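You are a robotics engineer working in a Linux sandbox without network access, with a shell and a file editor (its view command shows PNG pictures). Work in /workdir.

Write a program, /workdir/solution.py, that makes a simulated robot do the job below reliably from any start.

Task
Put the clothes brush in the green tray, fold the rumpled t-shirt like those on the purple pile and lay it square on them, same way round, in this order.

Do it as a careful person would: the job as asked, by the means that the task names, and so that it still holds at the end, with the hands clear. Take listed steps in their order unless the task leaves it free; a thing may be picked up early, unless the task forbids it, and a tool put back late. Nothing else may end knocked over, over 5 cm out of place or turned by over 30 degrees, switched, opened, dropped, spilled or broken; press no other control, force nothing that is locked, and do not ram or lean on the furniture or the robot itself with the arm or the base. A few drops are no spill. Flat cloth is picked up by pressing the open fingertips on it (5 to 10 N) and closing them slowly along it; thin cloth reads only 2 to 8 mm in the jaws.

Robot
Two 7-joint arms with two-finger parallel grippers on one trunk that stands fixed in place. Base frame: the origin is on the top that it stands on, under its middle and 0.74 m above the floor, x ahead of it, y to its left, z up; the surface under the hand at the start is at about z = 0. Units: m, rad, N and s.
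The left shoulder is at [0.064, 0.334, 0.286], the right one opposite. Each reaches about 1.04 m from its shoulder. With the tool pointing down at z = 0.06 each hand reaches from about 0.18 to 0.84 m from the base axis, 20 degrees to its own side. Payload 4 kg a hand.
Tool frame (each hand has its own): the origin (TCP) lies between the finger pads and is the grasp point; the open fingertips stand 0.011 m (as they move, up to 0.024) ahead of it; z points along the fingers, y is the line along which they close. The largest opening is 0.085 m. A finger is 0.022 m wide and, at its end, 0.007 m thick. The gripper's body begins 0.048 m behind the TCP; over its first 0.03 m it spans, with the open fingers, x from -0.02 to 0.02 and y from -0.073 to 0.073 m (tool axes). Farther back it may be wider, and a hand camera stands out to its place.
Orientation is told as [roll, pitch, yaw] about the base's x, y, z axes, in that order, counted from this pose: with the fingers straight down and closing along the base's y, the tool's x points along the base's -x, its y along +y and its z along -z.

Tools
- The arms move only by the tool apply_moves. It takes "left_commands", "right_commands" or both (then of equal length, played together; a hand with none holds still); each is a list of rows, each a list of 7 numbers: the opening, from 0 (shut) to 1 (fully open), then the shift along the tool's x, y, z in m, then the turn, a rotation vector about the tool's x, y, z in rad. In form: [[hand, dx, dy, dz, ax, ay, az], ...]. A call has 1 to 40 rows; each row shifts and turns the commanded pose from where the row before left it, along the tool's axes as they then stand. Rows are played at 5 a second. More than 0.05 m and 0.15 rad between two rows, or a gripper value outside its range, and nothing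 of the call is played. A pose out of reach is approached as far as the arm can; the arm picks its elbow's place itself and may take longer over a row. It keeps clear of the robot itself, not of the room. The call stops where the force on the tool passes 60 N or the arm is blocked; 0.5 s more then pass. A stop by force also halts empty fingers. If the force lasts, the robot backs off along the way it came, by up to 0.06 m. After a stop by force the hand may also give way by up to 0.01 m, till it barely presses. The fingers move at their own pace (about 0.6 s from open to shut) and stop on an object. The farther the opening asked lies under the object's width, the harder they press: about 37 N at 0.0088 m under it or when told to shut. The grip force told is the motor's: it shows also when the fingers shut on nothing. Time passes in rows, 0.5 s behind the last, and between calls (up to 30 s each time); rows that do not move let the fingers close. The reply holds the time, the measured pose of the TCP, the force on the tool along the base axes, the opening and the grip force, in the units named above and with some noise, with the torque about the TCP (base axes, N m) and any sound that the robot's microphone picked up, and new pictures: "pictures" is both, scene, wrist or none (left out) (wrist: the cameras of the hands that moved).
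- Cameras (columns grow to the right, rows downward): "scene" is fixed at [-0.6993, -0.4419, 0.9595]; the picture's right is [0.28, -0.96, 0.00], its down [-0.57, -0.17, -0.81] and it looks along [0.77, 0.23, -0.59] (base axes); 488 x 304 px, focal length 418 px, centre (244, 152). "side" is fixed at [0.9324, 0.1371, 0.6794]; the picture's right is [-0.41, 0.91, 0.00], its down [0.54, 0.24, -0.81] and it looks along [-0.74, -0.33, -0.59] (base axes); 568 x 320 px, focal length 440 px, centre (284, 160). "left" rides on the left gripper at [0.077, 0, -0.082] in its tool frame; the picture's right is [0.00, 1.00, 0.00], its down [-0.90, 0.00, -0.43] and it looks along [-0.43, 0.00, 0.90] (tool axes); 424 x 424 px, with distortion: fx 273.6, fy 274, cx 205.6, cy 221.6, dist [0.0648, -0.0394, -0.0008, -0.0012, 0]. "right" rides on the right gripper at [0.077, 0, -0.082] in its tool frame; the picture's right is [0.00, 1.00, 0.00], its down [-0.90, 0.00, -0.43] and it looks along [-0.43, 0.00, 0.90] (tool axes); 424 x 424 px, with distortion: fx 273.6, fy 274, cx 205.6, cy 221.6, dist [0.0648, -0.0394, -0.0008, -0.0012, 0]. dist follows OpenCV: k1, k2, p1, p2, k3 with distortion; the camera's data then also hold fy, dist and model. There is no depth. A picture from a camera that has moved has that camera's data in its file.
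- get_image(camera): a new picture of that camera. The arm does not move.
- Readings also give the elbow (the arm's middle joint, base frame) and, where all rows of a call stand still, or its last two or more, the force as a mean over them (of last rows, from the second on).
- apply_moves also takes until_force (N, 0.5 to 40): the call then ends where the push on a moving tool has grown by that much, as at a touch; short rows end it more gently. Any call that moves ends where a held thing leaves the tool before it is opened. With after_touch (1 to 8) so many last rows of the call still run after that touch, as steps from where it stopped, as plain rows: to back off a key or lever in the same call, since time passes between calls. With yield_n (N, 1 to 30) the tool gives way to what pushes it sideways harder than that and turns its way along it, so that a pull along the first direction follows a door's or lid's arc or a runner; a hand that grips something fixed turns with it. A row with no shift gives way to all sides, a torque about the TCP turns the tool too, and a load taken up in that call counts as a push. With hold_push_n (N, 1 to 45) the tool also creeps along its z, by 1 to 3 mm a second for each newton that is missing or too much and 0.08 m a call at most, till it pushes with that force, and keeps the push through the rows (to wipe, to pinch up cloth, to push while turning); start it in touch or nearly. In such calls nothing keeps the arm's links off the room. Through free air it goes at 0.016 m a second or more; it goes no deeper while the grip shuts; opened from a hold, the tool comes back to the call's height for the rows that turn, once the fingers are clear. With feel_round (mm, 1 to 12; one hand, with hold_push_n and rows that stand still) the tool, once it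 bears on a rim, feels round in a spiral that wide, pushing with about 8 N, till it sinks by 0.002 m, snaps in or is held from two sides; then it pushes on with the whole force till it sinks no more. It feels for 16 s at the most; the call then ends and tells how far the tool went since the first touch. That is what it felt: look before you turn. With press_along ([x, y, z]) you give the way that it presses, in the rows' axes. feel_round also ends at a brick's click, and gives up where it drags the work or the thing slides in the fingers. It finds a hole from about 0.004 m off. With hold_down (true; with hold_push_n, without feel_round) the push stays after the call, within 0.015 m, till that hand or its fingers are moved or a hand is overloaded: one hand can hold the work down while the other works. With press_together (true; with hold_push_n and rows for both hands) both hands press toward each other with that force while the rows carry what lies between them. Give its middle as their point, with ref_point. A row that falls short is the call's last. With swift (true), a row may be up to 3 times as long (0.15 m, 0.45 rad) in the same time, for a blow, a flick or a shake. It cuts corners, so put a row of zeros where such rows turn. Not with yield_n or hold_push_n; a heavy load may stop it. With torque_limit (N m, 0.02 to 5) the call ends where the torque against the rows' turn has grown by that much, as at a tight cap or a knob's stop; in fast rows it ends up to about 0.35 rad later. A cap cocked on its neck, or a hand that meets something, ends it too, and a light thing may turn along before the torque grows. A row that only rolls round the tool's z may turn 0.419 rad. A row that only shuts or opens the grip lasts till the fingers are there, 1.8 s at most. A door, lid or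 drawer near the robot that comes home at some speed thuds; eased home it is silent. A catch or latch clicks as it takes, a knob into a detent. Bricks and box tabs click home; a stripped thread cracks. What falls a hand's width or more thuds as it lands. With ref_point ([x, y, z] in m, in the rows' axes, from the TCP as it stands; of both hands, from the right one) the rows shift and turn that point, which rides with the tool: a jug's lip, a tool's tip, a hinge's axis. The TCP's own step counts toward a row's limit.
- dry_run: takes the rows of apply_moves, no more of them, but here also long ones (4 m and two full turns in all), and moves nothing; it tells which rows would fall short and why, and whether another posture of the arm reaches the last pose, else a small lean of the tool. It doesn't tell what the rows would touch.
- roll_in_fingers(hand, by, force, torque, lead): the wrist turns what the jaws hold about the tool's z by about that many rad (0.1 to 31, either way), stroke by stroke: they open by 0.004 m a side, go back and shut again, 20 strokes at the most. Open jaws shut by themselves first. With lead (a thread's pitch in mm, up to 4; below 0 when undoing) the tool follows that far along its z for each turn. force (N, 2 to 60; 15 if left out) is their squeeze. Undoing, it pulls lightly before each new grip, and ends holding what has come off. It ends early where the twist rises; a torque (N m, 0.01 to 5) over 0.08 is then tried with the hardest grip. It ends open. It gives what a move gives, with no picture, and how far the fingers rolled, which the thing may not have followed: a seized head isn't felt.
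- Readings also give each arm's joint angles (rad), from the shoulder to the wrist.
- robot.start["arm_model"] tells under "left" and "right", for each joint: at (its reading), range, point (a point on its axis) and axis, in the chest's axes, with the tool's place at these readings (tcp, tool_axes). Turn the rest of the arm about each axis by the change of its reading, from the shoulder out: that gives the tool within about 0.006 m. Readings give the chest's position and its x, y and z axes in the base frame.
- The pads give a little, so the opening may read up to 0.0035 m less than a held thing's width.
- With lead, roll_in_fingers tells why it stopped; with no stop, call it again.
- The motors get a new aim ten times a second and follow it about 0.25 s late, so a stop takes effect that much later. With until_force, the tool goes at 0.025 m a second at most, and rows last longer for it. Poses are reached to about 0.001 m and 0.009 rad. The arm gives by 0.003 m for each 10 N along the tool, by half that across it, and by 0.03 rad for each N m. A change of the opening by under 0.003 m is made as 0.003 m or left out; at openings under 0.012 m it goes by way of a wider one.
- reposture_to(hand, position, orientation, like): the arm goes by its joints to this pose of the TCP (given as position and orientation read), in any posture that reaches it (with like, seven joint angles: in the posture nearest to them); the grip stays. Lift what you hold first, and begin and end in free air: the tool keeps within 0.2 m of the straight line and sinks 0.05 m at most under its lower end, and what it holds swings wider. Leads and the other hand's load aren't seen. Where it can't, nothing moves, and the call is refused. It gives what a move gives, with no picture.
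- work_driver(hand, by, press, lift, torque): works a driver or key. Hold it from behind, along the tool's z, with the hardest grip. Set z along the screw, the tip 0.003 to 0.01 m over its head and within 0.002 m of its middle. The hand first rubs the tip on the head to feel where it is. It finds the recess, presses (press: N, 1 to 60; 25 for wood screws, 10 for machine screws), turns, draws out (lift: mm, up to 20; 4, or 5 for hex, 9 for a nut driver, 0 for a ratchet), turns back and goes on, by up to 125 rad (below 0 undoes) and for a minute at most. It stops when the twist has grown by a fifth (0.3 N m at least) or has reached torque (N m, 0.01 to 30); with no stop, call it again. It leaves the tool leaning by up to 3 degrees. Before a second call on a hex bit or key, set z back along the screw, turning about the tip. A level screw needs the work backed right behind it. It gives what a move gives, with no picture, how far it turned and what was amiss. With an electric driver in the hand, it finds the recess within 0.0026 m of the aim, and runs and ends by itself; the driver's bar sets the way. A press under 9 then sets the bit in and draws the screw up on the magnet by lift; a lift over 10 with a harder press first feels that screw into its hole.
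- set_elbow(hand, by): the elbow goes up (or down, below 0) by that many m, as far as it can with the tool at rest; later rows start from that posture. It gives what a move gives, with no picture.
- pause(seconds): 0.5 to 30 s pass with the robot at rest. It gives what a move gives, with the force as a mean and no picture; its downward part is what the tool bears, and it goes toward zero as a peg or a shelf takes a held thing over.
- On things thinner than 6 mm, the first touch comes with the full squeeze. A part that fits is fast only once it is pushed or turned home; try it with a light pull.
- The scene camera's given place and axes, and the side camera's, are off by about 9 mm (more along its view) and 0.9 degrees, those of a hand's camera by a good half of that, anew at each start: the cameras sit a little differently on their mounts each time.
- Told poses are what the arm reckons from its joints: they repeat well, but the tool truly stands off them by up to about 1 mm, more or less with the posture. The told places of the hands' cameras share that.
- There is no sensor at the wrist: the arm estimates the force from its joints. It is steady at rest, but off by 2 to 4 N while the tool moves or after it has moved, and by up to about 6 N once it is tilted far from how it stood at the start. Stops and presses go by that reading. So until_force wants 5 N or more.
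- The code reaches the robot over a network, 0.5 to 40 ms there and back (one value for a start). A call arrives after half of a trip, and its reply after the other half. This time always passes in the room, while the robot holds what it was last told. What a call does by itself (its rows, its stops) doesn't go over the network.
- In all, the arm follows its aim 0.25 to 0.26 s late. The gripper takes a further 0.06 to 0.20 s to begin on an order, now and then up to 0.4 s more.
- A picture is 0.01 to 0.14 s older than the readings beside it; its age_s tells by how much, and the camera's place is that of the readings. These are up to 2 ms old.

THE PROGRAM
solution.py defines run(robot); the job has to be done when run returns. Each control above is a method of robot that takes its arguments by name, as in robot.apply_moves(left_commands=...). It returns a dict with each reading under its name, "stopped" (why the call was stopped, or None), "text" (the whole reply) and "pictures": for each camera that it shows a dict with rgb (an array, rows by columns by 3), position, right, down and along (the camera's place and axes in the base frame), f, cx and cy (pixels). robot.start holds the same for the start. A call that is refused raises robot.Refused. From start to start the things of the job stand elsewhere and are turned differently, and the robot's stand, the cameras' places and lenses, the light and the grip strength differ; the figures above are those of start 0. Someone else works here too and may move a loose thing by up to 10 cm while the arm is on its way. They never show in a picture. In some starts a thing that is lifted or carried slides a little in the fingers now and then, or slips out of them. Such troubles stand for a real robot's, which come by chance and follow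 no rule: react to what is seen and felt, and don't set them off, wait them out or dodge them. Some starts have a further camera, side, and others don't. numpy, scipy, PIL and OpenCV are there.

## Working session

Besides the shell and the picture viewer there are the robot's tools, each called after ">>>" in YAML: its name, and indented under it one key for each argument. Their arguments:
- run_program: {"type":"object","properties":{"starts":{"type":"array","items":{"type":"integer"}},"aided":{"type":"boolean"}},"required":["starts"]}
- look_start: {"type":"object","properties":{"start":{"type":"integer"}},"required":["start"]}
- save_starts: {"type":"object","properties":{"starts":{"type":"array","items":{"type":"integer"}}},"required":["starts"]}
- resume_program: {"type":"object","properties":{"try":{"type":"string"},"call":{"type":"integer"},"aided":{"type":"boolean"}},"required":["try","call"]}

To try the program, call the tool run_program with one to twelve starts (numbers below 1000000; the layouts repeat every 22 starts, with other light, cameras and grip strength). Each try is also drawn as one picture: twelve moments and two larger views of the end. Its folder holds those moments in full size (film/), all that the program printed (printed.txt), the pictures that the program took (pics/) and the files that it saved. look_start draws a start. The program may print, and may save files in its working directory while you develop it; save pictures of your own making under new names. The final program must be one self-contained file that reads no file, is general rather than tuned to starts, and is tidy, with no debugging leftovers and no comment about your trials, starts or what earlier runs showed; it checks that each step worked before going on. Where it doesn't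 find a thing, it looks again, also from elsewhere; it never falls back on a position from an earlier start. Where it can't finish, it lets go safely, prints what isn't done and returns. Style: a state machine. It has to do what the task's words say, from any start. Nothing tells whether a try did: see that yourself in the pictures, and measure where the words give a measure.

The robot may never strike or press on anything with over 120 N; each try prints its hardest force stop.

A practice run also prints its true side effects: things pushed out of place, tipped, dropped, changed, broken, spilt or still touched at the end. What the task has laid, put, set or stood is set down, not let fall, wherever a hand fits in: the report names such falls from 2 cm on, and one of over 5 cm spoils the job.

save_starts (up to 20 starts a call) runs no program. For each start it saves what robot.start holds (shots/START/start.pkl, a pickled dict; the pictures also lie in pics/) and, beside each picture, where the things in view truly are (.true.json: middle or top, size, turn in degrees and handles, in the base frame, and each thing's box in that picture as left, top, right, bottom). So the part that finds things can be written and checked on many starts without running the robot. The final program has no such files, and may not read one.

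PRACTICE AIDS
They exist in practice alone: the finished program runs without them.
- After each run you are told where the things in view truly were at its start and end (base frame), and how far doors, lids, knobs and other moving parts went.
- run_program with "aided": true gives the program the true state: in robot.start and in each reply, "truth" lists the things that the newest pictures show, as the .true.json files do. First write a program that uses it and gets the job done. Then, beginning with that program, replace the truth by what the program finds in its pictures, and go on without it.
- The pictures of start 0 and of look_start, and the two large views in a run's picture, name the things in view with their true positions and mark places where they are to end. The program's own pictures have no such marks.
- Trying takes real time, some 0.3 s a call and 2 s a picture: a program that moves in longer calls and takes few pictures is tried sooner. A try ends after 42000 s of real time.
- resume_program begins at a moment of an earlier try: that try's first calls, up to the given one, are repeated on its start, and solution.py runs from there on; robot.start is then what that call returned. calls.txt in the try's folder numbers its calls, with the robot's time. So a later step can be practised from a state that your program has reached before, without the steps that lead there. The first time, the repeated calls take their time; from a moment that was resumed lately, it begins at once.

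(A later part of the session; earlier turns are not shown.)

```bash
cd /workdir && ls dev dev/src tmp | head -120 && wc -l dev/src/* dev/*.py && cat dev/build.sh
```

```text
dev:
base.py
build.sh
exp.py
ff.py
hooks.py
kin.py
lg.sh
mock.py
mock0.py
mont.py
rect.py
rr.py
seq.py
src
src_old1
v10.py
v11.py
v12.py
v13.py
x2.py
x_fold.py
xm.py

dev/src:
10_geometry.py
20_arms.py
30_sight.py
40_shirt.py
45_paths.py
50_plans.py
60_job.py

tmp:
a.png
b.png
close.pkl
col.py
e.py
elb.py
kin0.py
m_start0
m_start1
m_start10
m_start11
m_start12
m_start13
m_start14
m_start15
m_start16
m_start17
m_start18
m_start19
m_start2
m_start20
m_start21
m_start3
m_start4
m_start5
m_start6
m_start7
m_start8
m_start9
map0.py
map1.py
map2.py
maps.pkl
off.py
ortho.py
sheet.py
sheet0.png
sheet1.png
sites.pkl
sites_plain.pkl
state81.pkl
sv.py
t_balls.py
t_close.py
t_fit.py
t_kin.py
t_pair.py
t_plan.py
t_reach.py
t_site.py
t_tpl.py
t_x2.py
v1.py
w
   167 dev/src/10_geometry.py
   270 dev/src/20_arms.py
   296 dev/src/30_sight.py
   163 dev/src/40_shirt.py
   106 dev/src/45_paths.py
   236 dev/src/50_plans.py
   402 dev/src/60_job.py
    52 dev/base.py
    63 dev/exp.py
     8 dev/ff.py
    81 dev/hooks.py
    87 dev/kin.py
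    98 dev/mock.py
    29 dev/mock0.py
    17 dev/mont.py
    18 dev/rect.py
     5 dev/rr.py
    13 dev/seq.py
    26 dev/v10.py
    25 dev/v11.py
   106 dev/v12.py
   110 dev/v13.py
   109 dev/x2.py
   104 dev/x_fold.py
     7 dev/xm.py
  2598 total
#!/bin/bash
# usage: build.sh [variant file]  -> dev build with hooks; build.sh final -> clean build
cd /workdir
if [ "$1" = final ]; then cat dev/src/*.py > solution.py; else cat dev/src/*.py dev/hooks.py $1 > solution.py; echo "finish_hooks()" >> solution.py; fi
python3 -m py_compile solution.py && wc -l solution.py
```

```bash
cd /workdir && cat dev/src/00* dev/src/10_geometry.py
```

```text
"""Put the clothes brush in the green tray, then fold the t-shirt and lay it on its pile.

Points and directions on the table are complex numbers, x + iy in the base frame.
The job itself is the state machine `Job` at the end of this file.
"""
from dataclasses import dataclass, replace

import cv2
import numpy as np
from scipy import ndimage
from scipy.spatial.transform import Rotation, Slerp


class Setback(Exception):
    """A step did not work out; the job lets go, looks again and carries on."""


# ----------------------------------------------------------------------------- plane geometry

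CELL = 0.004
CORNER = -0.5 - 1.1j
GRID = CORNER + CELL * (np.arange(400)[:, None] + 1j * np.arange(550))


def unit(z):
    return z / np.maximum(np.abs(z), 1e-9)


def dot(a, b):
    return (np.conj(a) * b).real


def cross(a, b):
    """Positive where b points to the left of a."""
    return (np.conj(a) * b).imag


def mirror(z, point, along):
    return point + along ** 2 * np.conj(z - point)


def off_segment(z, a, b):
    share = np.clip(dot(b - a, z - a) / np.maximum(np.abs(b - a) ** 2, 1e-9), 0, 1)
    return np.abs(z - a - share * (b - a))


def ramp(value, good, bad):
    """A cost that is 0 up to `good` and passes 1 at `bad`."""
    return np.clip((value - good) / (bad - good), 0, None) ** 2


def xyz(z, height):
    return np.stack(np.broadcast_arrays(np.real(z), np.imag(z), height), -1)


def flat(position):
    return position[..., 0] + 1j * position[..., 1]


def cell(z):
    index = (np.asarray(z) - CORNER) / CELL + (0.5 + 0.5j)
    return (np.clip(index.real, 0, GRID.shape[0] - 1).astype(int),
            np.clip(index.imag, 0, GRID.shape[1] - 1).astype(int))


def at(field, z):
    return field[cell(z)]


def between_cells(field, z):
    index = (z - CORNER) / CELL
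    return ndimage.map_coordinates(field, [index.real, index.imag], order=1, mode="nearest")


def outside(mask):
    """Signed distance to the mask's edge, negative within it."""
    def depth(region):
        steps = cv2.distanceTransform(region.astype(np.uint8), cv2.DIST_L2, cv2.DIST_MASK_PRECISE)
        return np.clip(steps - 0.5, 0, 500) * CELL
    return depth(~mask) - depth(mask)


def drawn(polygon):
    """The cells whose centres lie in the polygon."""
    index = (polygon - CORNER) / CELL
    low = np.maximum(np.floor([index.real.min(), index.imag.min()]), 0).astype(int)
    high = np.maximum(np.ceil([index.real.max(), index.imag.max()]) + 1, 0).astype(int)
    window = slice(low[0], high[0]), slice(low[1], high[1])
    spokes = polygon[:, None, None] - GRID[window]
    mask = np.zeros(GRID.shape, bool)
    mask[window] = np.abs(np.angle(np.roll(spokes, -1, 0) * np.conj(spokes)).sum(0)) > np.pi
    return mask


def opened(mask, radius):
    return outside(outside(mask) < -radius) < radius


def closed(mask, radius):
    return ~opened(~mask, radius)


def area(mask):
    return mask.sum() * CELL ** 2


def patches(mask, least):
    """The connected parts of a mask that have at least this area, largest first."""
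    labels, _ = ndimage.label(mask)
    sizes = np.bincount(labels.ravel())[1:] * CELL ** 2
    return [labels == k + 1 for k in np.argsort(-sizes) if sizes[k] >= least]


def border(mask):
    contours, _ = cv2.findContours(mask.astype(np.uint8), cv2.RETR_EXTERNAL, cv2.CHAIN_APPROX_NONE)
    contour = max(contours, key=len)[:, 0]
    return GRID[contour[:, 1], contour[:, 0]]


def hull(points):
    """The convex hull, anticlockwise."""
    return points[cv2.convexHull(np.float32(xyz(points, 0)[:, :2]), returnPoints=False)[:, 0]]


def spaced(polygon, count):
    """So many points, evenly spread round a closed polygon."""
    ring = np.append(polygon, polygon[0])
    way = np.append(0, np.cumsum(np.abs(np.diff(ring))))
    return np.interp(np.arange(count) * way[-1] / count, way, ring)


@dataclass
class Box:
    """A rectangle on the table; `along` is the unit direction of its length."""
    centre: complex
    along: complex
    length: float
    width: float

    @classmethod
    def around(cls, mask):
        centre, size, degrees = cv2.minAreaRect(np.float32(xyz(GRID[mask], 0)[:, :2]))
        along = np.exp(1j * np.radians(degrees + (0 if size[0] > size[1] else 90)))
        return cls(complex(*centre), along, max(size) + CELL / 2, min(size) + CELL / 2)

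    def corners(self, margin=0.0):
        ends, sides = np.array([1, 1, -1, -1]), np.array([-1j, 1j, 1j, -1j])
        return self.centre + self.along * (ends * (self.length / 2 + margin) + sides * (self.width / 2 + margin))

    def mask(self, margin=0.0):
        return drawn(self.corners(margin))


def minimise(cost, guesses, spread, keep=6, rounds=16, trials=48):
    """Refine the best guesses (rows of parameters) by a shrinking random search."""
    rng = np.random.default_rng(0)
    best = guesses[np.argsort(cost(guesses))[:keep]]
    for scale in np.geomspace(1, 0.06, rounds):
        steps = rng.normal(size=(len(best), trials, len(spread))) * scale * np.asarray(spread)
        steps[:, 0] = 0
        tried = best[:, None] + steps
        costs = cost(tried.reshape(-1, len(spread))).reshape(len(best), trials)
        best = tried[np.arange(len(best)), costs.argmin(1)]
    costs = costs.min(1)
    return best[costs.argmin()], costs.min()

cat: 'dev/src/00*': No such file or directory
```

```bash
cd /workdir && cat dev/src/20_arms.py
```

```text
# ----------------------------------------------------------------------------- the arms

HANDS = ("left", "right")
OTHER = {"left": "right", "right": "left"}
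BASE = {"left": 0.06 + 0.33j, "right": 0.06 - 0.33j}
JOINT_SIGNS = {"left": np.array([-1, 1, 1, 1, 1, 1, 1]), "right": np.array([1, 1, -1, 1, -1, 1, -1])}
SHOULDER_HEIGHT, UPPER_ARM, FOREARM, WRIST_TO_TCP = 0.2857, 0.4208, 0.3143, 0.3095
FULL_OPENING = 0.085
CAMERA_IN_TOOL = np.array([0.077, 0, -0.082])
CAMERA_PITCH = 0.446
HALF_TURN = np.diag([-1.0, -1, 1])
POINTING_DOWN = np.diag([-1.0, 1, -1])
# Balls that cover the wrist, the gripper and its camera (tool frame), and the mast: x, y, z, radius.
HAND_BALLS = np.array([[0, 0, -0.24, 0.048], [0, 0, -0.17, 0.045], [-0.01, 0, -0.11, 0.046],
                       [0.055, 0.022, -0.155, 0.025], [0.055, -0.022, -0.155, 0.025], [0.08, 0, -0.095, 0.027],
                       [0, 0.04, -0.06, 0.03], [0, -0.04, -0.06, 0.03],
                       [0, 0.025, 0.005, 0.014], [0, -0.025, 0.005, 0.014]])
FINGER_BALLS = 2  # the last ones
MAST_BALLS = np.linspace([0, 0, 0.02, 0.052], [-0.15, 0, 0.9, 0.035], 14)


def turn_about(axis, angle):
    """Rotation matrices about x (0), y (1) or z (2)."""
    matrix = np.zeros(np.shape(angle) + (3, 3))
    i, j = (axis + 1) % 3, (axis + 2) % 3
    matrix[..., axis, axis] = 1
    matrix[..., i, i] = matrix[..., j, j] = np.cos(angle)
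    matrix[..., j, i] = np.sin(angle)
    matrix[..., i, j] = -np.sin(angle)
    return matrix


def tool_axes(yaw, lean=0j):
    """Fingers down with the camera towards `yaw`, then tipped towards `lean` by its length."""
    towards = np.angle(lean)
    return (turn_about(2, towards) @ turn_about(1, -np.abs(lean)) @ turn_about(2, yaw - towards)
            @ HALF_TURN @ POINTING_DOWN)


def angles_between(axes, other_axes):
    return np.arccos(np.clip(((axes * other_axes).sum((-1, -2)) - 1) / 2, -1, 1))


def forward(hand, joints):
    """Elbow, wrist, TCP and tool axes at these joint angles."""
    q = np.moveaxis(joints, -1, 0)
    axes = turn_about(2, q[0]) @ turn_about(1, q[1])
    elbow = xyz(BASE[hand], SHOULDER_HEIGHT) + UPPER_ARM * axes[..., 2]
    axes = axes @ turn_about(2, q[2]) @ turn_about(1, q[3])
    wrist = elbow + FOREARM * axes[..., 2]
    axes = axes @ turn_about(2, q[4]) @ turn_about(1, q[5]) @ turn_about(2, q[6]) @ HALF_TURN
    return elbow, wrist, wrist + WRIST_TO_TCP * axes[..., 2], axes


def posture(hand, position, axes):
    """Joint angles for a pose with the elbow up, and their strain: over 1 is out of reach."""
    wrist = position - WRIST_TO_TCP * axes[..., 2] - xyz(BASE[hand], SHOULDER_HEIGHT)
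    reach = np.linalg.norm(wrist, axis=-1)
    swing = np.angle(flat(wrist))
    bend = np.arccos(np.clip((reach ** 2 - UPPER_ARM ** 2 - FOREARM ** 2) / (2 * UPPER_ARM * FOREARM), -1, 1))
    lift = (np.arctan2(np.abs(flat(wrist)), wrist[..., 2])
            - np.arctan2(FOREARM * np.sin(bend), UPPER_ARM + FOREARM * np.cos(bend)))
    rest = turn_about(1, -lift - bend) @ turn_about(2, -swing) @ axes @ HALF_TURN
    twist = np.arctan2(rest[..., 1, 2], rest[..., 0, 2])
    nod = np.arccos(np.clip(rest[..., 2, 2], -1, 1))
    roll = np.arctan2(rest[..., 2, 1], -rest[..., 2, 0])
    strain = (ramp(reach, 0.70, 0.729) + ramp(reach, 0.29, 0.255) + ramp(np.abs(flat(wrist)), 0.1, 0.04)
              + ramp(np.abs(swing), 1.9, 2.6) + ramp(np.abs(twist), 1.0, 2.0) + ramp(nod, 1.78, 1.98)
              + ramp(nod, 0.45, 0.15) + ramp(np.abs(roll), 2.1, 2.8) + ramp(lift, -0.15, -0.6))
    return np.stack([swing, lift, 0 * swing, bend, twist, nod, roll], -1), strain


def lean_table():
    """The outward lean of the tool that an arm needs, by distance and height in centimetres."""
    distance, height, lean = np.meshgrid(np.arange(56) / 50, np.arange(41) / 50, np.linspace(-0.9, 1.5, 41),
                                         indexing="ij")
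    _, strain = posture("left", xyz(BASE["left"] + distance, height), tool_axes(0.0, lean + 0j))
    best = lean[0, 0][(lean ** 2 + 2 * strain).argmin(-1)]
    return ndimage.gaussian_filter(best, 0.8, mode="nearest")


LEAN_TABLE = lean_table()


def easy_lean(hand, point, height):
    outward = point - BASE[hand]
    return unit(outward) * ndimage.map_coordinates(LEAN_TABLE, [np.abs(outward) * 50, height * 50], order=1,
                                                   mode="nearest")


def through(keys, steps):
    """Rows that run evenly from each key row to the next, in so many steps for each."""
    keys = np.array(keys, float)
    return np.vstack([keys[:1]] + [np.linspace(a, b, n + 1)[1:] for a, b, n in zip(keys[:-1], keys[1:], steps)])


def body(hand, joints, slack=0.0):
    """Balls that cover an arm. `slack` allows for the elbow, whose place the arm picks itself."""
    elbow, wrist, tcp, axes = forward(hand, joints)
    shoulder = xyz(BASE[hand], SHOULDER_HEIGHT) + 0 * elbow
    play = slack * np.sin(joints[..., 3] / 2)
    links = [(shoulder * [1, 1, share], 0.05) for share in (0.1, 0.4, 0.7, 1)]
    links += [(shoulder + share * (elbow - shoulder), 0.052 + share * play) for share in (0.2, 0.4, 0.6, 0.8, 1)]
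    links += [(wrist + share * (elbow - wrist), 0.05 + share * play) for share in (0.75, 0.5, 0.25, 0)]
    links += [(tcp + axes @ ball[:3], ball[3]) for ball in HAND_BALLS]
    return np.stack([np.concatenate([centre, (radius + 0 * play)[..., None]], -1) for centre, radius in links], -2)


def gap_between(balls, other_balls):
    a, b = np.float32(balls[..., :, None, :]), np.float32(other_balls[..., None, :, :])
    squares = sum((a[..., k] - b[..., k]) ** 2 for k in range(3))
    return (np.sqrt(squares) - a[..., 3] - b[..., 3]).min((-1, -2))


def parked(hand):
    """A pose above the arm's own base, off to its side."""
    outward = np.exp(1j * np.sign(BASE[hand].imag))
    return xyz(BASE[hand] + 0.3 * outward, 0.46), tool_axes(np.angle(outward), 0.35 * outward)


class Arms:
    """Plays paths of absolute poses, and keeps the arms off each other and off the site."""

    ELBOW_SLACK = 0.04

    def __init__(self, robot, site):
        self.robot, self.site, self.reply = robot, site, robot.start
        self.pose = {hand: self.measured(hand) for hand in HANDS}
        self.opening = {hand: self.width(hand) for hand in HANDS}

    def measured(self, hand):
        axes = Rotation.from_euler("xyz", self.reply[hand + "_orientation"]).as_matrix() @ POINTING_DOWN
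        return np.array(self.reply[hand + "_position"]), axes

    def joints(self, hand):
        return np.array(self.reply[hand + "_joint angles"]) * JOINT_SIGNS[hand]

    def width(self, hand):
        return self.reply[hand + "_grip_width"]

    def holds(self, hand):
        """Whether the fingers were told to shut and have something between them."""
        return self.opening[hand] < 0.027 and self.width(hand) > self.opening[hand] + 0.001

    def play(self, paths, opening=None, **options):
        """Follow {hand: (positions, axes)} with {hand: a width, or one for each row}; tell why it stopped."""
        count = len(next(iter(paths.values()))[0])
        for first in range(0, count, 40):
            commands = {}
            for hand, (positions, axes) in paths.items():
                widths = np.broadcast_to((opening or {}).get(hand, self.opening[hand]), count)
                rows = commands[hand + "_commands"] = []
                for k in range(first, min(first + 40, count)):
                    position, frame = self.pose[hand]
                    rows.append([min(float(widths[k]) / FULL_OPENING, 1.0),
                                 *(frame.T @ (positions[k] - position)).tolist(),
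                                 *Rotation.from_matrix(frame.T @ axes[k]).as_rotvec().tolist()])
                    self.pose[hand], self.opening[hand] = (positions[k], axes[k]), widths[k]
            missed = self.send(commands, options)
            if self.reply["stopped"]:
                return self.reply["stopped"]
            if missed > 0.025:
                return "a pose was out of reach"
        return None

    def send(self, commands, options):
        """Make one call, and return how far the hands ended from their aims."""
        try:
            self.reply = self.robot.apply_moves(**commands, **options)
        except self.robot.Refused as refusal:
            self.pose = {hand: self.measured(hand) for hand in HANDS}
            raise Setback(f"a move was refused ({refusal})") from refusal
        return self.note_misses()

    def note_misses(self):
        worst = 0.0
        for hand in HANDS:
            position, axes = self.measured(hand)
            missed = np.linalg.norm(position - self.pose[hand][0])
            if missed > 0.008 or angles_between(axes, self.pose[hand][1]) > 0.04 or self.reply["stopped"]:
                self.pose[hand] = position, axes
            worst = max(worst, missed)
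        return worst

    def follow(self, paths, opening=None, **options):
        """Like play, but a stop is a setback."""
        stopped = self.play(paths, opening, **options)
        if stopped:
            raise Setback(stopped)

    def straight(self, shifts, step=0.04, rows=1):
        """Paths that shift the hands by {hand: vector} without turning them."""
        rows = int(max([rows] + [np.ceil(np.linalg.norm(shift) / step) for shift in shifts.values()]))
        return {hand: (self.pose[hand][0] + np.arange(1, rows + 1)[:, None] / rows * np.asarray(shift),
                       [self.pose[hand][1]] * rows) for hand, shift in shifts.items()}

    def set_fingers(self, hands, width):
        self.follow(self.straight(dict.fromkeys(hands, np.zeros(3))), dict.fromkeys(hands, width))

    def trace(self, paths, step, **options):
        """Run from where the hands are through {hand: (positions, axes)}, by at most `step` a row."""
        swift = step > 0.045
        paths = {hand: [np.concatenate([[now], later]) for now, later in zip(self.pose[hand], path)]
                 for hand, path in paths.items()}
        effort = np.max([np.hypot(np.linalg.norm(np.diff(positions, axis=0), axis=1) / step,
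                                  angles_between(axes[1:], axes[:-1]) / (0.25 if swift else 0.135))
                         for positions, axes in paths.values()], 0)
        effort = np.append(0, np.cumsum(effort + 1e-6))
        moments = np.linspace(0, effort[-1], int(np.ceil(effort[-1])) + 1)[1:]
        self.follow({hand: (np.stack([np.interp(moments, effort, column) for column in positions.T], -1),
                            Slerp(effort, Rotation.from_matrix(axes))(moments).as_matrix())
                     for hand, (positions, axes) in paths.items()}, swift=swift, **options)

    def rise(self, hands, height=0.16):
        """Take the hands straight up to this height."""
        shifts = {hand: [0, 0, height - self.pose[hand][0][2]] for hand in hands
                  if self.pose[hand][0][2] < height - 0.01}
        if shifts:
            self.play(self.straight(shifts))

    def travel(self, goals, opening=FULL_OPENING):
        """Go through free air to {hand: (position, axes)}; a hand without a goal parks. Empty hands open."""
        rests = {hand: posture(hand, *parked(hand))[0] for hand in HANDS}
        ends = {hand: posture(hand, *goals[hand])[0] if hand in goals else rests[hand] for hand in HANDS}
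        routes = []
        for first, second in OTHER.items():
            last = [(second, ends[second]), (first, ends[first])]
            routes += [last, [(first, rests[first])] + last, [(first, rests[first]), (second, rests[second])] + last]
        room, route = max(((self.room_on_the_way(route), route) for route in routes),
                          key=lambda entry: min(entry[0], 0.03) - 0.002 * len(entry[1]))
        if room < 0:
            raise Setback("there is no free way for the arms")
        for hand, joints in route:
            self.swing(hand, joints)
        exact = {hand: ([position], [axes]) for hand, (position, axes) in goals.items()}
        if exact:
            self.follow(exact, {hand: opening for hand in goals if not self.holds(hand)})

    def room_on_the_way(self, route):
        """The least room that the arms have if their joints move evenly, one arm at a time."""
        joints, room = {hand: self.joints(hand) for hand in HANDS}, np.inf
        for hand, end in route:
            path, joints[hand] = np.linspace(joints[hand], end, 16), end
            balls = body(hand, path)
            gaps = np.min([gap_between(balls, body(OTHER[hand], joints[OTHER[hand]])), self.site.gap(balls),
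                           forward(hand, path)[2][:, 2] - 0.07], 0)
            room = min(room, gaps[1:].min() - min(gaps[0] - 0.005, 0))
        return room

    def swing(self, hand, end):
        """Take one arm to a posture by its joints, in legs that are nearly straight."""
        start = self.joints(hand)
        if np.abs(end - start).max() < 0.05:
            return
        way = forward(hand, np.linspace(start, end, 9))[2]
        bow = np.linalg.norm(way - np.linspace(way[0], way[-1], 9), axis=1).max()
        for joints in np.linspace(start, end, int(np.sqrt(bow / 0.14)) + 2)[1:]:
            position, axes = forward(hand, joints)[2:]
            try:
                self.reply = self.robot.reposture_to(
                    hand=hand, position=position.tolist(), like=(joints * JOINT_SIGNS[hand]).tolist(),
                    orientation=Rotation.from_matrix(axes @ POINTING_DOWN.T).as_euler("xyz").tolist())
            except self.robot.Refused:
                steps = int(np.abs(joints - self.joints(hand)).sum() / 0.1) + 2
                self.follow({hand: forward(hand, np.linspace(self.joints(hand), joints, steps)[1:])[2:]}, swift=True)
                continue
            self.pose[hand] = position, axes
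            if self.note_misses() > 0.025 or self.reply["stopped"]:
                raise Setback(self.reply["stopped"] or "a posture was not reached")
```

```bash
cd /workdir && cat dev/src/30_sight.py dev/src/40_shirt.py
```

```text
# ----------------------------------------------------------------------------- seeing

UNSEEN, TABLE, FLOOR, PURPLE, GREEN, WOOD, ELSE = range(7)
WOODEN = (WOOD, FLOOR)  # pale wood has the colour of the floor
PILE_HEIGHT, TRAY_HEIGHT, BRUSH_HEIGHT, FURNITURE_HEIGHT = 0.062, 0.025, 0.034, 0.13
PILE_LENGTH, PILE_WIDTH, TRAY_LENGTH, TRAY_WIDTH = 0.229, 0.189, 0.212, 0.132
# A folded shirt from above, collar towards +x.
PILE_OUTLINE = np.array([-0.114 - 0.094j, 0.094 - 0.094j, 0.114 - 0.052j, 0.1, 0.114 + 0.052j, 0.094 + 0.094j,
                         -0.114 + 0.094j])
FREE_ROWS = 250  # the fingers cover the hand cameras' pictures below this row


def colours(rgb):
    """Warmth, greenness and brightness; the first two do not depend on the exposure."""
    red, green, blue = np.moveaxis(cv2.GaussianBlur(np.float32(rgb), (0, 0), 1.0) + 4, -1, 0)
    return np.log(red / blue), np.log(green * green / (red * blue)), (red + green + blue) / 3


def table_colour(pictures):
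    """Warmth and greenness of the table, the least warm of the large bright surfaces."""
    warmth, greenness, brightness = np.concatenate([colours(p["rgb"][:FREE_ROWS]) for p in pictures], 1)
    bright = (brightness > 0.6 * np.percentile(brightness, 90)) & (np.abs(greenness) < 0.4) & (warmth > -0.3)
    table = bright & (np.abs(warmth - np.percentile(warmth[bright], 10)) < 0.08)
    return np.median(warmth[table]), np.median(greenness[table])


class View:
    """A hand camera's picture, with each pixel sorted by what it shows."""

    def __init__(self, picture, robot_balls, finger_width, white, squint=0j):
        self.picture, self.position = picture, np.asarray(picture["position"])
        axes = np.array([picture["right"], picture["down"], picture["along"]])
        self.axes = Rotation.from_rotvec([squint.imag, squint.real, 0]).as_matrix().T @ axes
        warmth, greenness, brightness = colours(picture["rgb"])
        warmth, greenness = warmth - white[0], greenness - white[1]
        neutral = (np.abs(warmth) < 0.2) & (np.abs(greenness) < 0.2)
        self.light = brightness / (np.percentile(brightness[neutral], 90) if neutral.any() else 128)
        self.labels = np.select(
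            [neutral & (self.light > 0.35),
             (greenness < -0.55) & (np.abs(warmth) < 0.45),
             greenness > 0.7,
             (warmth > 0.25) & (warmth < 0.76) & (np.abs(greenness - 0.1) < 0.2) & (self.light > 0.25),
             (warmth > 0.7) & (greenness > -0.1) & (self.light > 0.35)],
            [TABLE, PURPLE, GREEN, FLOOR, WOOD], ELSE).astype(np.uint8)
        self.hide_robot(robot_balls, finger_width)

    def hide_robot(self, balls, finger_width):
        self.labels[-14:] = UNSEEN
        if finger_width > 0.08:
            self.labels[FREE_ROWS:, :118] = self.labels[FREE_ROWS:, 292:] = UNSEEN
        else:
            self.labels[FREE_ROWS - 10:] = UNSEEN
        for first, second in zip(balls[:-1], balls[1:]):
            for ball in np.linspace(first, second, 4) if np.linalg.norm(first - second) < 0.13 else [first]:
                offset = self.axes @ (ball[:3] - self.position)
                if offset[2] > 0.08 and np.hypot(*offset[:2]) < 1.3 * offset[2]:
                    radius = self.picture["f"] * (ball[3] + 0.008) * np.linalg.norm(offset) / offset[2] ** 2
                    cv2.circle(self.labels, [int(v) for v in self.pixels(ball[:3])], int(radius), UNSEEN, -1)

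    def pixels(self, positions):
        offset = (positions - self.position) @ self.axes.T
        x, y = np.clip(np.moveaxis(offset[..., :2] / np.maximum(offset[..., 2:], 1e-3), -1, 0), -1.3, 1.3)
        k1, k2, p1, p2, k3 = self.picture.get("dist", np.zeros(5))
        r2 = x * x + y * y
        gain = 1 + r2 * (k1 + r2 * (k2 + r2 * k3))
        x, y = x * gain + 2 * p1 * x * y + p2 * (r2 + 2 * x * x), y * gain + p1 * (r2 + 2 * y * y) + 2 * p2 * x * y
        return (np.float32(x * self.picture["f"] + self.picture["cx"]),
                np.float32(y * self.picture.get("fy", self.picture["f"]) + self.picture["cy"]))

    def from_above(self, height=0.0, image=None):
        """The labels (or another image of the picture's size) on the grid, at this height."""
        blend = cv2.INTER_NEAREST if image is None else cv2.INTER_LINEAR
        return cv2.remap(self.labels if image is None else image, *self.pixels(xyz(GRID, height)), blend)

    def shadow(self, box, height):
        """The cells that a box of this height covers or hides."""
        eye = flat(self.position)
        top = eye + (box.corners(0.012) - eye) * self.position[2] / (self.position[2] - height)
        return drawn(hull(np.append(box.corners(0.012), top)))


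def merged(views, height=0.0):
    """Labels on the grid, each from the first view that sees the cell."""
    labels = np.zeros(GRID.shape, np.uint8)
    for view in views:
        labels = np.where(labels == UNSEEN, view.from_above(height), labels)
    return labels


def solid(mask, gap=0.014):
    """A mask with its print, holes and specks removed."""
    return opened(ndimage.binary_fill_holes(closed(ndimage.binary_opening(mask), gap)), 0.004)


def squint_between(first, second):
    """A camera's error of aim, from two views straight down from one point with different yaw."""
    common = (np.abs(GRID - flat(first.position)) < 0.36)
    images = []
    for view in (first, second):
        common &= outside(view.from_above() == UNSEEN) > 0.04
        light = np.log(view.light)
        images.append(view.from_above(image=light - cv2.GaussianBlur(light, (0, 0), 8)))
    try:
        match, warp = cv2.findTransformECC(images[1], images[0], np.eye(2, 3, dtype=np.float32),
                                           cv2.MOTION_TRANSLATION, (3, 60, 1e-5), np.uint8(common), 5)
    except cv2.error:
        return 0j
    shift = CELL * complex(warp[1, 2], warp[0, 2])
    squint = shift / (first.position[2] * (flat(second.axes[0]) - flat(first.axes[0])))
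    return squint if match > 0.6 and abs(squint) < 0.035 else 0j


def camera_pose(point, height, yaw, pitch=0.0):
    """The tool's pose that puts its camera there, looking down with the picture's top towards `yaw`."""
    axes = tool_axes(yaw, (CAMERA_PITCH + pitch) * np.exp(1j * np.asarray(yaw)))
    return xyz(point, height) - axes @ CAMERA_IN_TOOL, axes


class Eyes:
    """Takes the hand cameras to where they see what is asked for."""

    def __init__(self, robot, arms):
        self.robot, self.arms = robot, arms
        self.white, self.squint = {}, dict.fromkeys(HANDS, 0j)

    def shoot(self, hand):
        balls = np.vstack([body(hand, self.arms.joints(hand))[:9], body(OTHER[hand], self.arms.joints(OTHER[hand])),
                           MAST_BALLS])
        return self.robot.get_image(camera=hand)["pictures"][hand], balls, self.arms.width(hand)

    def view(self, hand):
        return View(*self.shoot(hand), self.white[hand], self.squint[hand])

    def survey(self, distance=0.3):
        """Views all round both arms. The first two also tell each camera's colours and aim."""
        shots = {hand: [] for hand in HANDS}
        for swings, yaw in (((0.2, 0.2), 0.55), ((0.2, 0.2), -0.55), ((1.1, -0.4), 0), ((1.1, -1.1), 0),
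                            ((-0.4, 1.1), 0), ((-1.1, 1.1), 0)):
            goals = {}
            for hand, swing, side in zip(HANDS, swings, (1, -1)):
                goals[hand] = camera_pose(BASE[hand] + distance * np.exp(1j * side * swing), 0.64,
                                          side * (swing + yaw))
            self.arms.travel(goals)
            for hand in HANDS:
                shots[hand].append(self.shoot(hand))
        for hand in HANDS:
            self.white[hand] = table_colour([shot[0] for shot in shots[hand]])
            self.squint[hand] = squint_between(*[View(*shot, self.white[hand]) for shot in shots[hand][:2]])
        return [View(*shot, self.white[hand], self.squint[hand]) for hand in HANDS for shot in shots[hand]]

    def look(self, points, height=0.66, unlike=()):
        """One view that shows as many of the points as can be, from elsewhere than the views `unlike`."""
        points = np.atleast_1d(points)
        points = points[::len(points) // 80 + 1]
        distance, swing, yaw, pitch = (values.ravel() for values in np.meshgrid(
            np.arange(0.18, 0.8, 0.05), np.arange(-1.5, 1.55, 0.15), [-0.5, 0, 0.5], [-0.15, 0, 0.2]))
        options = []
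        for hand in HANDS:
            eye = BASE[hand] + distance * np.exp(1j * swing)
            positions, axes = camera_pose(eye, height, swing + yaw, pitch)
            joints, strain = posture(hand, positions, axes)
            rays = (xyz(points, 0) - xyz(eye, height)[:, None]) @ axes @ turn_about(1, -CAMERA_PITCH)
            up, side = rays[..., 0] / rays[..., 2], np.abs(rays[..., 1] / rays[..., 2])
            missed = np.minimum(ramp(up, 0.55, 0.8) + ramp(up, 0.08, -0.1) + ramp(side, 0.5, 0.74), 1).mean(1)
            behind = np.minimum(ramp(off_segment(BASE[OTHER[hand]], eye[:, None], points), 0.12, 0.05), 1).mean(1)
            cost = 6 * (missed + behind) + 2 * strain + np.abs(points.mean() - eye) / height
            for view in unlike:
                cost += 3 * (np.abs(flat(view.position) - eye) < 0.12)
            balls = body(hand, joints, Arms.ELBOW_SLACK)
            room = np.minimum(self.arms.site.gap(balls),
                              gap_between(balls, body(OTHER[hand], posture(OTHER[hand], *parked(OTHER[hand]))[0])))
            best = np.argmin(cost + 99 * (room < 0.04))
            options.append((cost[best] + 4 * self.arms.holds(hand), hand, positions[best], axes[best]))
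        _, hand, position, axes = min(options, key=lambda option: option[0])
        self.arms.travel({hand: (position, axes)})
        return self.view(hand)


def fit_outline(outline, mask, unseen, near, search):
    """Where, near a point, an outline lies best on a mask: its centre, its direction and the misfit."""
    distance, seen, outline = outside(mask), outside(unseen) > 0.012, spaced(outline, 48)

    def misfit(params):
        place = params[:, :1] + 1j * params[:, 1:2]
        edge, inner = (place + np.exp(1j * params[:, 2:]) * outline * scale for scale in (1, 0.6))
        return (np.where(at(seen, edge), np.minimum(np.abs(between_cells(distance, edge)), 0.014), 0.012).mean(1)
                + 0.03 * (at(seen, inner) & ~at(mask, inner)).mean(1))

    guesses = np.random.default_rng(0).uniform(-1, 1, (3000, 3)) * [search, search, np.pi] + [near.real, near.imag, 0]
    (x, y, angle), cost = minimise(misfit, guesses, [0.012, 0.012, 0.12], keep=8)
    return complex(x, y), np.exp(1j * angle), cost


def find_tray(views, within):
    """The green tray's rim, or None."""
    labels = merged(views, TRAY_HEIGHT - 0.004)
    rim = Box(0j, 1, TRAY_LENGTH, TRAY_WIDTH)
    for patch in patches(solid(labels == GREEN, 0.03) & within, 0.015):
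        centre, along, misfit = fit_outline(rim.corners(), patch, labels == UNSEEN, GRID[patch].mean(), 0.03)
        if misfit < 0.006:
            return replace(rim, centre=centre, along=along)
    return None


def find_brush(views, within, height):
    """The brush's wooden back, taken to be at this height; or None."""
    labels = merged(views, height)
    for patch in patches(opened(closed(np.isin(labels, WOODEN), 0.004), 0.004) & within, 0.0015):
        box = Box.around(patch)
        if 0.115 < box.length < 0.19 and box.width < 0.075 and np.mean(labels[patch] == WOOD) > 0.15:
            return box
    return None


def find_pile(views, near, search=0.12):
    """The pile near a point, with `along` towards its collar, and how ill the outline fits."""
    top, foot = merged(views, PILE_HEIGHT - 0.006), merged(views, 0.01)
    purple = solid(np.isin(top, (PURPLE, WOOD)), 0.025) & solid(np.isin(foot, (PURPLE, WOOD, UNSEEN)), 0.025)
    centre, along, misfit = fit_outline(PILE_OUTLINE, purple, top == UNSEEN, near, search)
    pile = Box(centre, along, PILE_LENGTH, PILE_WIDTH)
    emblem = pile.mask(-0.015) & np.isin(top, (TABLE, ELSE))
    if area(emblem) > 3e-4 and dot(pile.along, GRID[emblem].mean() - pile.centre) > 0.01:
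        pile.along = -pile.along
    return pile, misfit


def pick_out_pile(views, within):
    """Of the purple things in view, the one that is squared up or has the brush on it; or None."""
    top, options = merged(views, PILE_HEIGHT), [(0.01, None)]
    for patch in patches(opened(solid(np.isin(top, (PURPLE, WOOD)) & within), 0.03), 0.02):
        if area(patch & (top == PURPLE)) > 0.012:
            near = GRID[patch].mean()
            pile, misfit = find_pile(sorted(views, key=lambda view: abs(flat(view.position) - near)), near, 0.2)
            options.append((misfit - 0.006 * (area(pile.mask() & (top == WOOD)) > 0.002), pile))
    return min(options, key=lambda option: option[0])[1]


class Site:
    """The table top and what stands on it."""

    def __init__(self):
        self.surface = np.zeros(GRID.shape, bool)
        self.obstacles = [(np.zeros(GRID.shape), FURNITURE_HEIGHT)]
        self.pile = self.tray = self.room = self.ease = None

    def chart(self, views):
        """Find the table top, and the furniture on and around it."""
        labels = np.array([view.from_above() for view in views])
        seen = (labels != UNSEEN).sum(0)

        def mostly(*kinds):
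            return np.isin(labels, kinds).sum(0) > 0.5 * seen

        things = solid(np.isin(labels, (PURPLE, GREEN)).sum(0) > 0.25 * seen, 0.035)
        robot = np.min([np.abs(GRID - point) for point in (0, *BASE.values())], 0) < 0.1
        tops = patches(opened(closed(mostly(TABLE) | things | robot, 0.015), 0.03), 0.2)
        bare = opened(mostly(TABLE), 0.015) & (tops[0] if tops else False)
        if area(bare) < 0.1:
            raise Setback("the table was not found")
        extent = drawn(hull(GRID[bare]))
        self.surface = tops[0] & extent
        furniture = opened(~self.surface & ~(mostly(FLOOR, TABLE) & ~extent), 0.008)
        self.obstacles = [(outside(furniture), FURNITURE_HEIGHT)]

    def within(self, margin=0.03):
        return outside(self.surface) < margin

    def arrange(self, pile, tray):
        """Note where the pile and the tray stand, and so where cloth may lie and hands may work."""
        self.pile, self.tray = pile, tray
        furniture, off_pile, off_tray = self.obstacles[0][0], outside(pile.mask(0.006)), outside(tray.mask())
        self.obstacles[1:] = [(off_pile, PILE_HEIGHT), (off_tray, BRUSH_HEIGHT + 0.004)]
        edge = -outside(self.surface)
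        self.room = np.min([edge + 0.015, furniture, off_pile, off_tray,
                            *(np.abs(GRID - point) - 0.055 for point in (0, *BASE.values()))], 0)
        cramped = (ramp(furniture, 0.11, 0.06) + ramp(off_pile, 0.06, 0.025) + ramp(off_tray, 0.05, 0.02)
                   + ramp(edge, 0.045, 0.015))
        self.ease = {}
        for hand, base in BASE.items():
            reach = np.abs(GRID - base)
            self.ease[hand] = np.minimum(9, cramped + ramp(reach, 0.66, 0.85) + ramp(reach, 0.28, 0.16)
                                         + ramp(off_segment(0, base, GRID), 0.18, 0.115)
                                         + ramp(off_segment(BASE[OTHER[hand]], base, GRID), 0.2, 0.13))

    def gap(self, balls):
        """The least room between an arm and the site, the mast or its own fixed column."""
        own = gap_between(balls[..., -len(HAND_BALLS):, :], balls[..., :4, :]) - 0.04
        balls = balls[..., 4:, :]
        cells, heights = cell(flat(balls)), balls[..., 2]
        gaps = np.min([np.hypot(np.maximum(distance[cells], 0), np.maximum(heights - height, 0))
                       for distance, height in self.obstacles], 0) - balls[..., 3]
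        gaps[..., -FINGER_BALLS:] += 0.02
        table = (heights - balls[..., 3])[..., :-FINGER_BALLS]
        return np.min([gaps.min(-1), table.min(-1), gap_between(balls, MAST_BALLS) - 0.01, own], 0)


# ----------------------------------------------------------------------------- the shirt

# The spread shirt in its own plane: x across, y from the hem to the collar.
HEM, ARMPIT, CUFF, SLEEVE, NECK, THROAT = 0.152, 0.152 + 0.24j, 0.195 + 0.227j, 0.245 + 0.305j, 0.052 + 0.42j, 0.403j
HALF_OUTLINE = np.array([HEM, ARMPIT, CUFF, SLEEVE, NECK])
OUTLINE = np.concatenate([HALF_OUTLINE, [THROAT], -np.conj(HALF_OUTLINE[::-1])])
OFF_SHIRT = outside(drawn(OUTLINE))
MIDDLE = 0.22j
EMBLEM = Box(0.285j, 1j, 0.08, 0.125)
# Where the shirt is taken hold of: a point of its outline, and the way in from there.
HOLDS = {"hem": (HEM, unit(-1 + 1j)), "sleeve": (SLEEVE, unit(-1 - 0.22j)),
         "shoulder": (0.13 + 0.3735j, unit(-0.51 - 0.86j))}
INSET = 0.02


def sided(own, side):
    return own if side > 0 else -np.conj(own)


def hold_point(name, side):
    point, inward = HOLDS[name]
    return sided(point + INSET * inward, side)


@dataclass
class Lie:
    """How the shirt lies: placed at `origin`, turned by `turn`, and flat but for one crease.

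    What would be to the right of the line through `crease` along `ridge` is folded over to its left.
    The fields may be arrays, to try many lies at once.
    """
    origin: complex
    turn: complex
    crease: complex = -9j
    ridge: complex = 1

    def spread(self, own):
        return self.origin + self.turn * own

    def own(self, point):
        return (point - self.origin) / self.turn

    def depth(self, point):
        return cross(self.ridge, point - self.crease)

    def across(self, point):
        return mirror(point, self.crease, self.ridge)

    def place(self, own):
        point = self.spread(own)
        return np.where(self.depth(point) < 0, self.across(point), point)

    def layers(self, point):
        """The signed distances of a point from the unfolded part and from the flap."""
        return at(OFF_SHIRT, self.own(point)), at(OFF_SHIRT, self.own(self.across(point)))

    def off(self, point):
        return np.maximum(np.minimum(*self.layers(point)), -self.depth(point))


def fit_lie(mask, creased, near=None):
    """The lie that best explains a silhouette (among those `near` a given one), and its misfit in metres."""
    distance, contour = outside(mask), border(mask)
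    edge, outline, middle = spaced(contour, 64), spaced(OUTLINE, 56), GRID[mask].mean()
    rng = np.random.default_rng(0)

    def lies(params):
        x, y, angle, offset, slant = np.moveaxis(params[..., None], -2, 0)
        turn, ridge = np.exp(1j * angle), np.exp(1j * slant)
        return Lie(x + 1j * y - turn * MIDDLE, turn, middle - 1j * ridge * offset, ridge)

    def misfit(params):
        lie = lies(params)
        return (np.clip(at(distance, lie.place(outline)), 0, 0.04).mean(1)
                + np.minimum(np.abs(lie.off(edge)), 0.04).mean(1))

    creases = [(9.0, 0.0)]
    if creased:
        ring = flat(cv2.approxPolyDP(np.float32(xyz(hull(contour), 0)[:, :2]), 0.01, True)[:, 0])
        sides = np.roll(ring, -1) - ring
        creases = [(cross(unit(sides[k]), middle - ring[k]), np.angle(sides[k]))
                   for k in np.argsort(-np.abs(sides))[:7] if abs(sides[k]) > 0.07]
    centre, angle, scatter = middle, 0.0, [0.12, 0.12, np.pi, 0, 0]
    if near:
        creases = [(near.depth(middle), np.angle(near.ridge))]
        centre, angle, scatter = near.spread(MIDDLE), np.angle(near.turn), [0.04, 0.04, 0.2, 0.03, 0.15]
    fits = [minimise(misfit, rng.uniform(-1, 1, (4000, 5)) * scatter + [centre.real, centre.imag, angle, *crease],
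                     [0.02, 0.02, 0.12, 0.006, 0.03]) for crease in creases]
    params, cost = min(fits, key=lambda fit: fit[1])
    return Lie(*(complex(value[0]) for value in vars(lies(params)).values())), cost


@dataclass
class Grip:
    """A place to pinch, the best direction for the jaws to close in, and how much that matters."""
    point: complex
    closing: complex
    fussy: float = 1.0


class Cloth:
    """The shirt as last seen."""

    def __init__(self, mask, emblem):
        self.mask, self.emblem, self.points = mask, emblem, GRID[mask]
        self.middle = self.points.mean()

    def extreme(self, points, outward):
        reach = dot(outward, points)
        return points[reach > reach.max() - 0.005].mean() + 0.003 * outward

    def tip_grip(self, tip, inset):
        inward = unit(self.points[np.abs(self.points - tip) < 0.05].mean() - tip)
        return Grip(tip + inset * inward, 1j * inward, 0.6)

    def tips(self):
        """The corners that stick out."""
        found = []
        for outward in np.exp(1j * np.arange(0, 2 * np.pi, 0.13)):
            tip = self.extreme(self.points, outward)
            bulk = np.mean(at(self.mask, tip + 0.04 * np.exp(1j * np.arange(0, 2 * np.pi, 0.1))))
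            found.append((bulk, tip))
        tips = []
        for bulk, tip in sorted(found, key=lambda entry: entry[0]):
            if (bulk < 0.42 or len(tips) < 2) and at(self.mask, self.tip_grip(tip, 0.012).point) \
                    and all(abs(tip - other) > 0.05 for other in tips):
                tips.append(tip)
        return tips

    def hold_grip(self, lie, name, side):
        """The grip on a named part, or None if the part is missing or shares its place with another."""
        own, inward = (sided(value, side) for value in HOLDS[name])
        point, inner = complex(lie.place(own)), complex(lie.place(own + 0.01 * inward))
        near = self.points[np.abs(self.points - point) < 0.05]
        if len(near) < 30:
            return None
        if lie.depth(point) < 0.05:
            tip = self.extreme(near, lie.ridge * np.sign(dot(lie.ridge, point - self.middle)))
            return self.tip_grip(tip, INSET) if abs(tip - point) < 0.042 and name != "shoulder" else None
        if max(lie.layers(point + INSET * unit(inner - point))) < 0.02:
            return None
        outward = unit(point - inner)
        if name == "shoulder":
            near = near[np.abs(cross(outward, near - point)) < 0.012]
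        tip = self.extreme(near, outward) if len(near) else np.inf
        if abs(tip - point) > 0.035:
            return None
        return Grip(tip - INSET * outward, outward if name == "shoulder" else 1j * outward)

    def face(self, lie):
        """1 if the unfolded part lies with its print up, -1 if down, 0 if that can't be told."""
        printed = GRID[self.emblem]
        near_emblem = EMBLEM.mask(0.025)
        up, down = (at(near_emblem, lie.own(points)).sum() * CELL ** 2 for points in (printed, lie.across(printed)))
        if max(up, down) > 4e-4:
            return 1 if up > down else -1
        own = GRID[EMBLEM.mask()]
        bare = np.maximum(*lie.layers(lie.place(own))) > 0.015
        if bare.mean() < 0.3:
            return 0
        return -1 if np.median(lie.depth(lie.spread(own[bare]))) > 0 else 1
```

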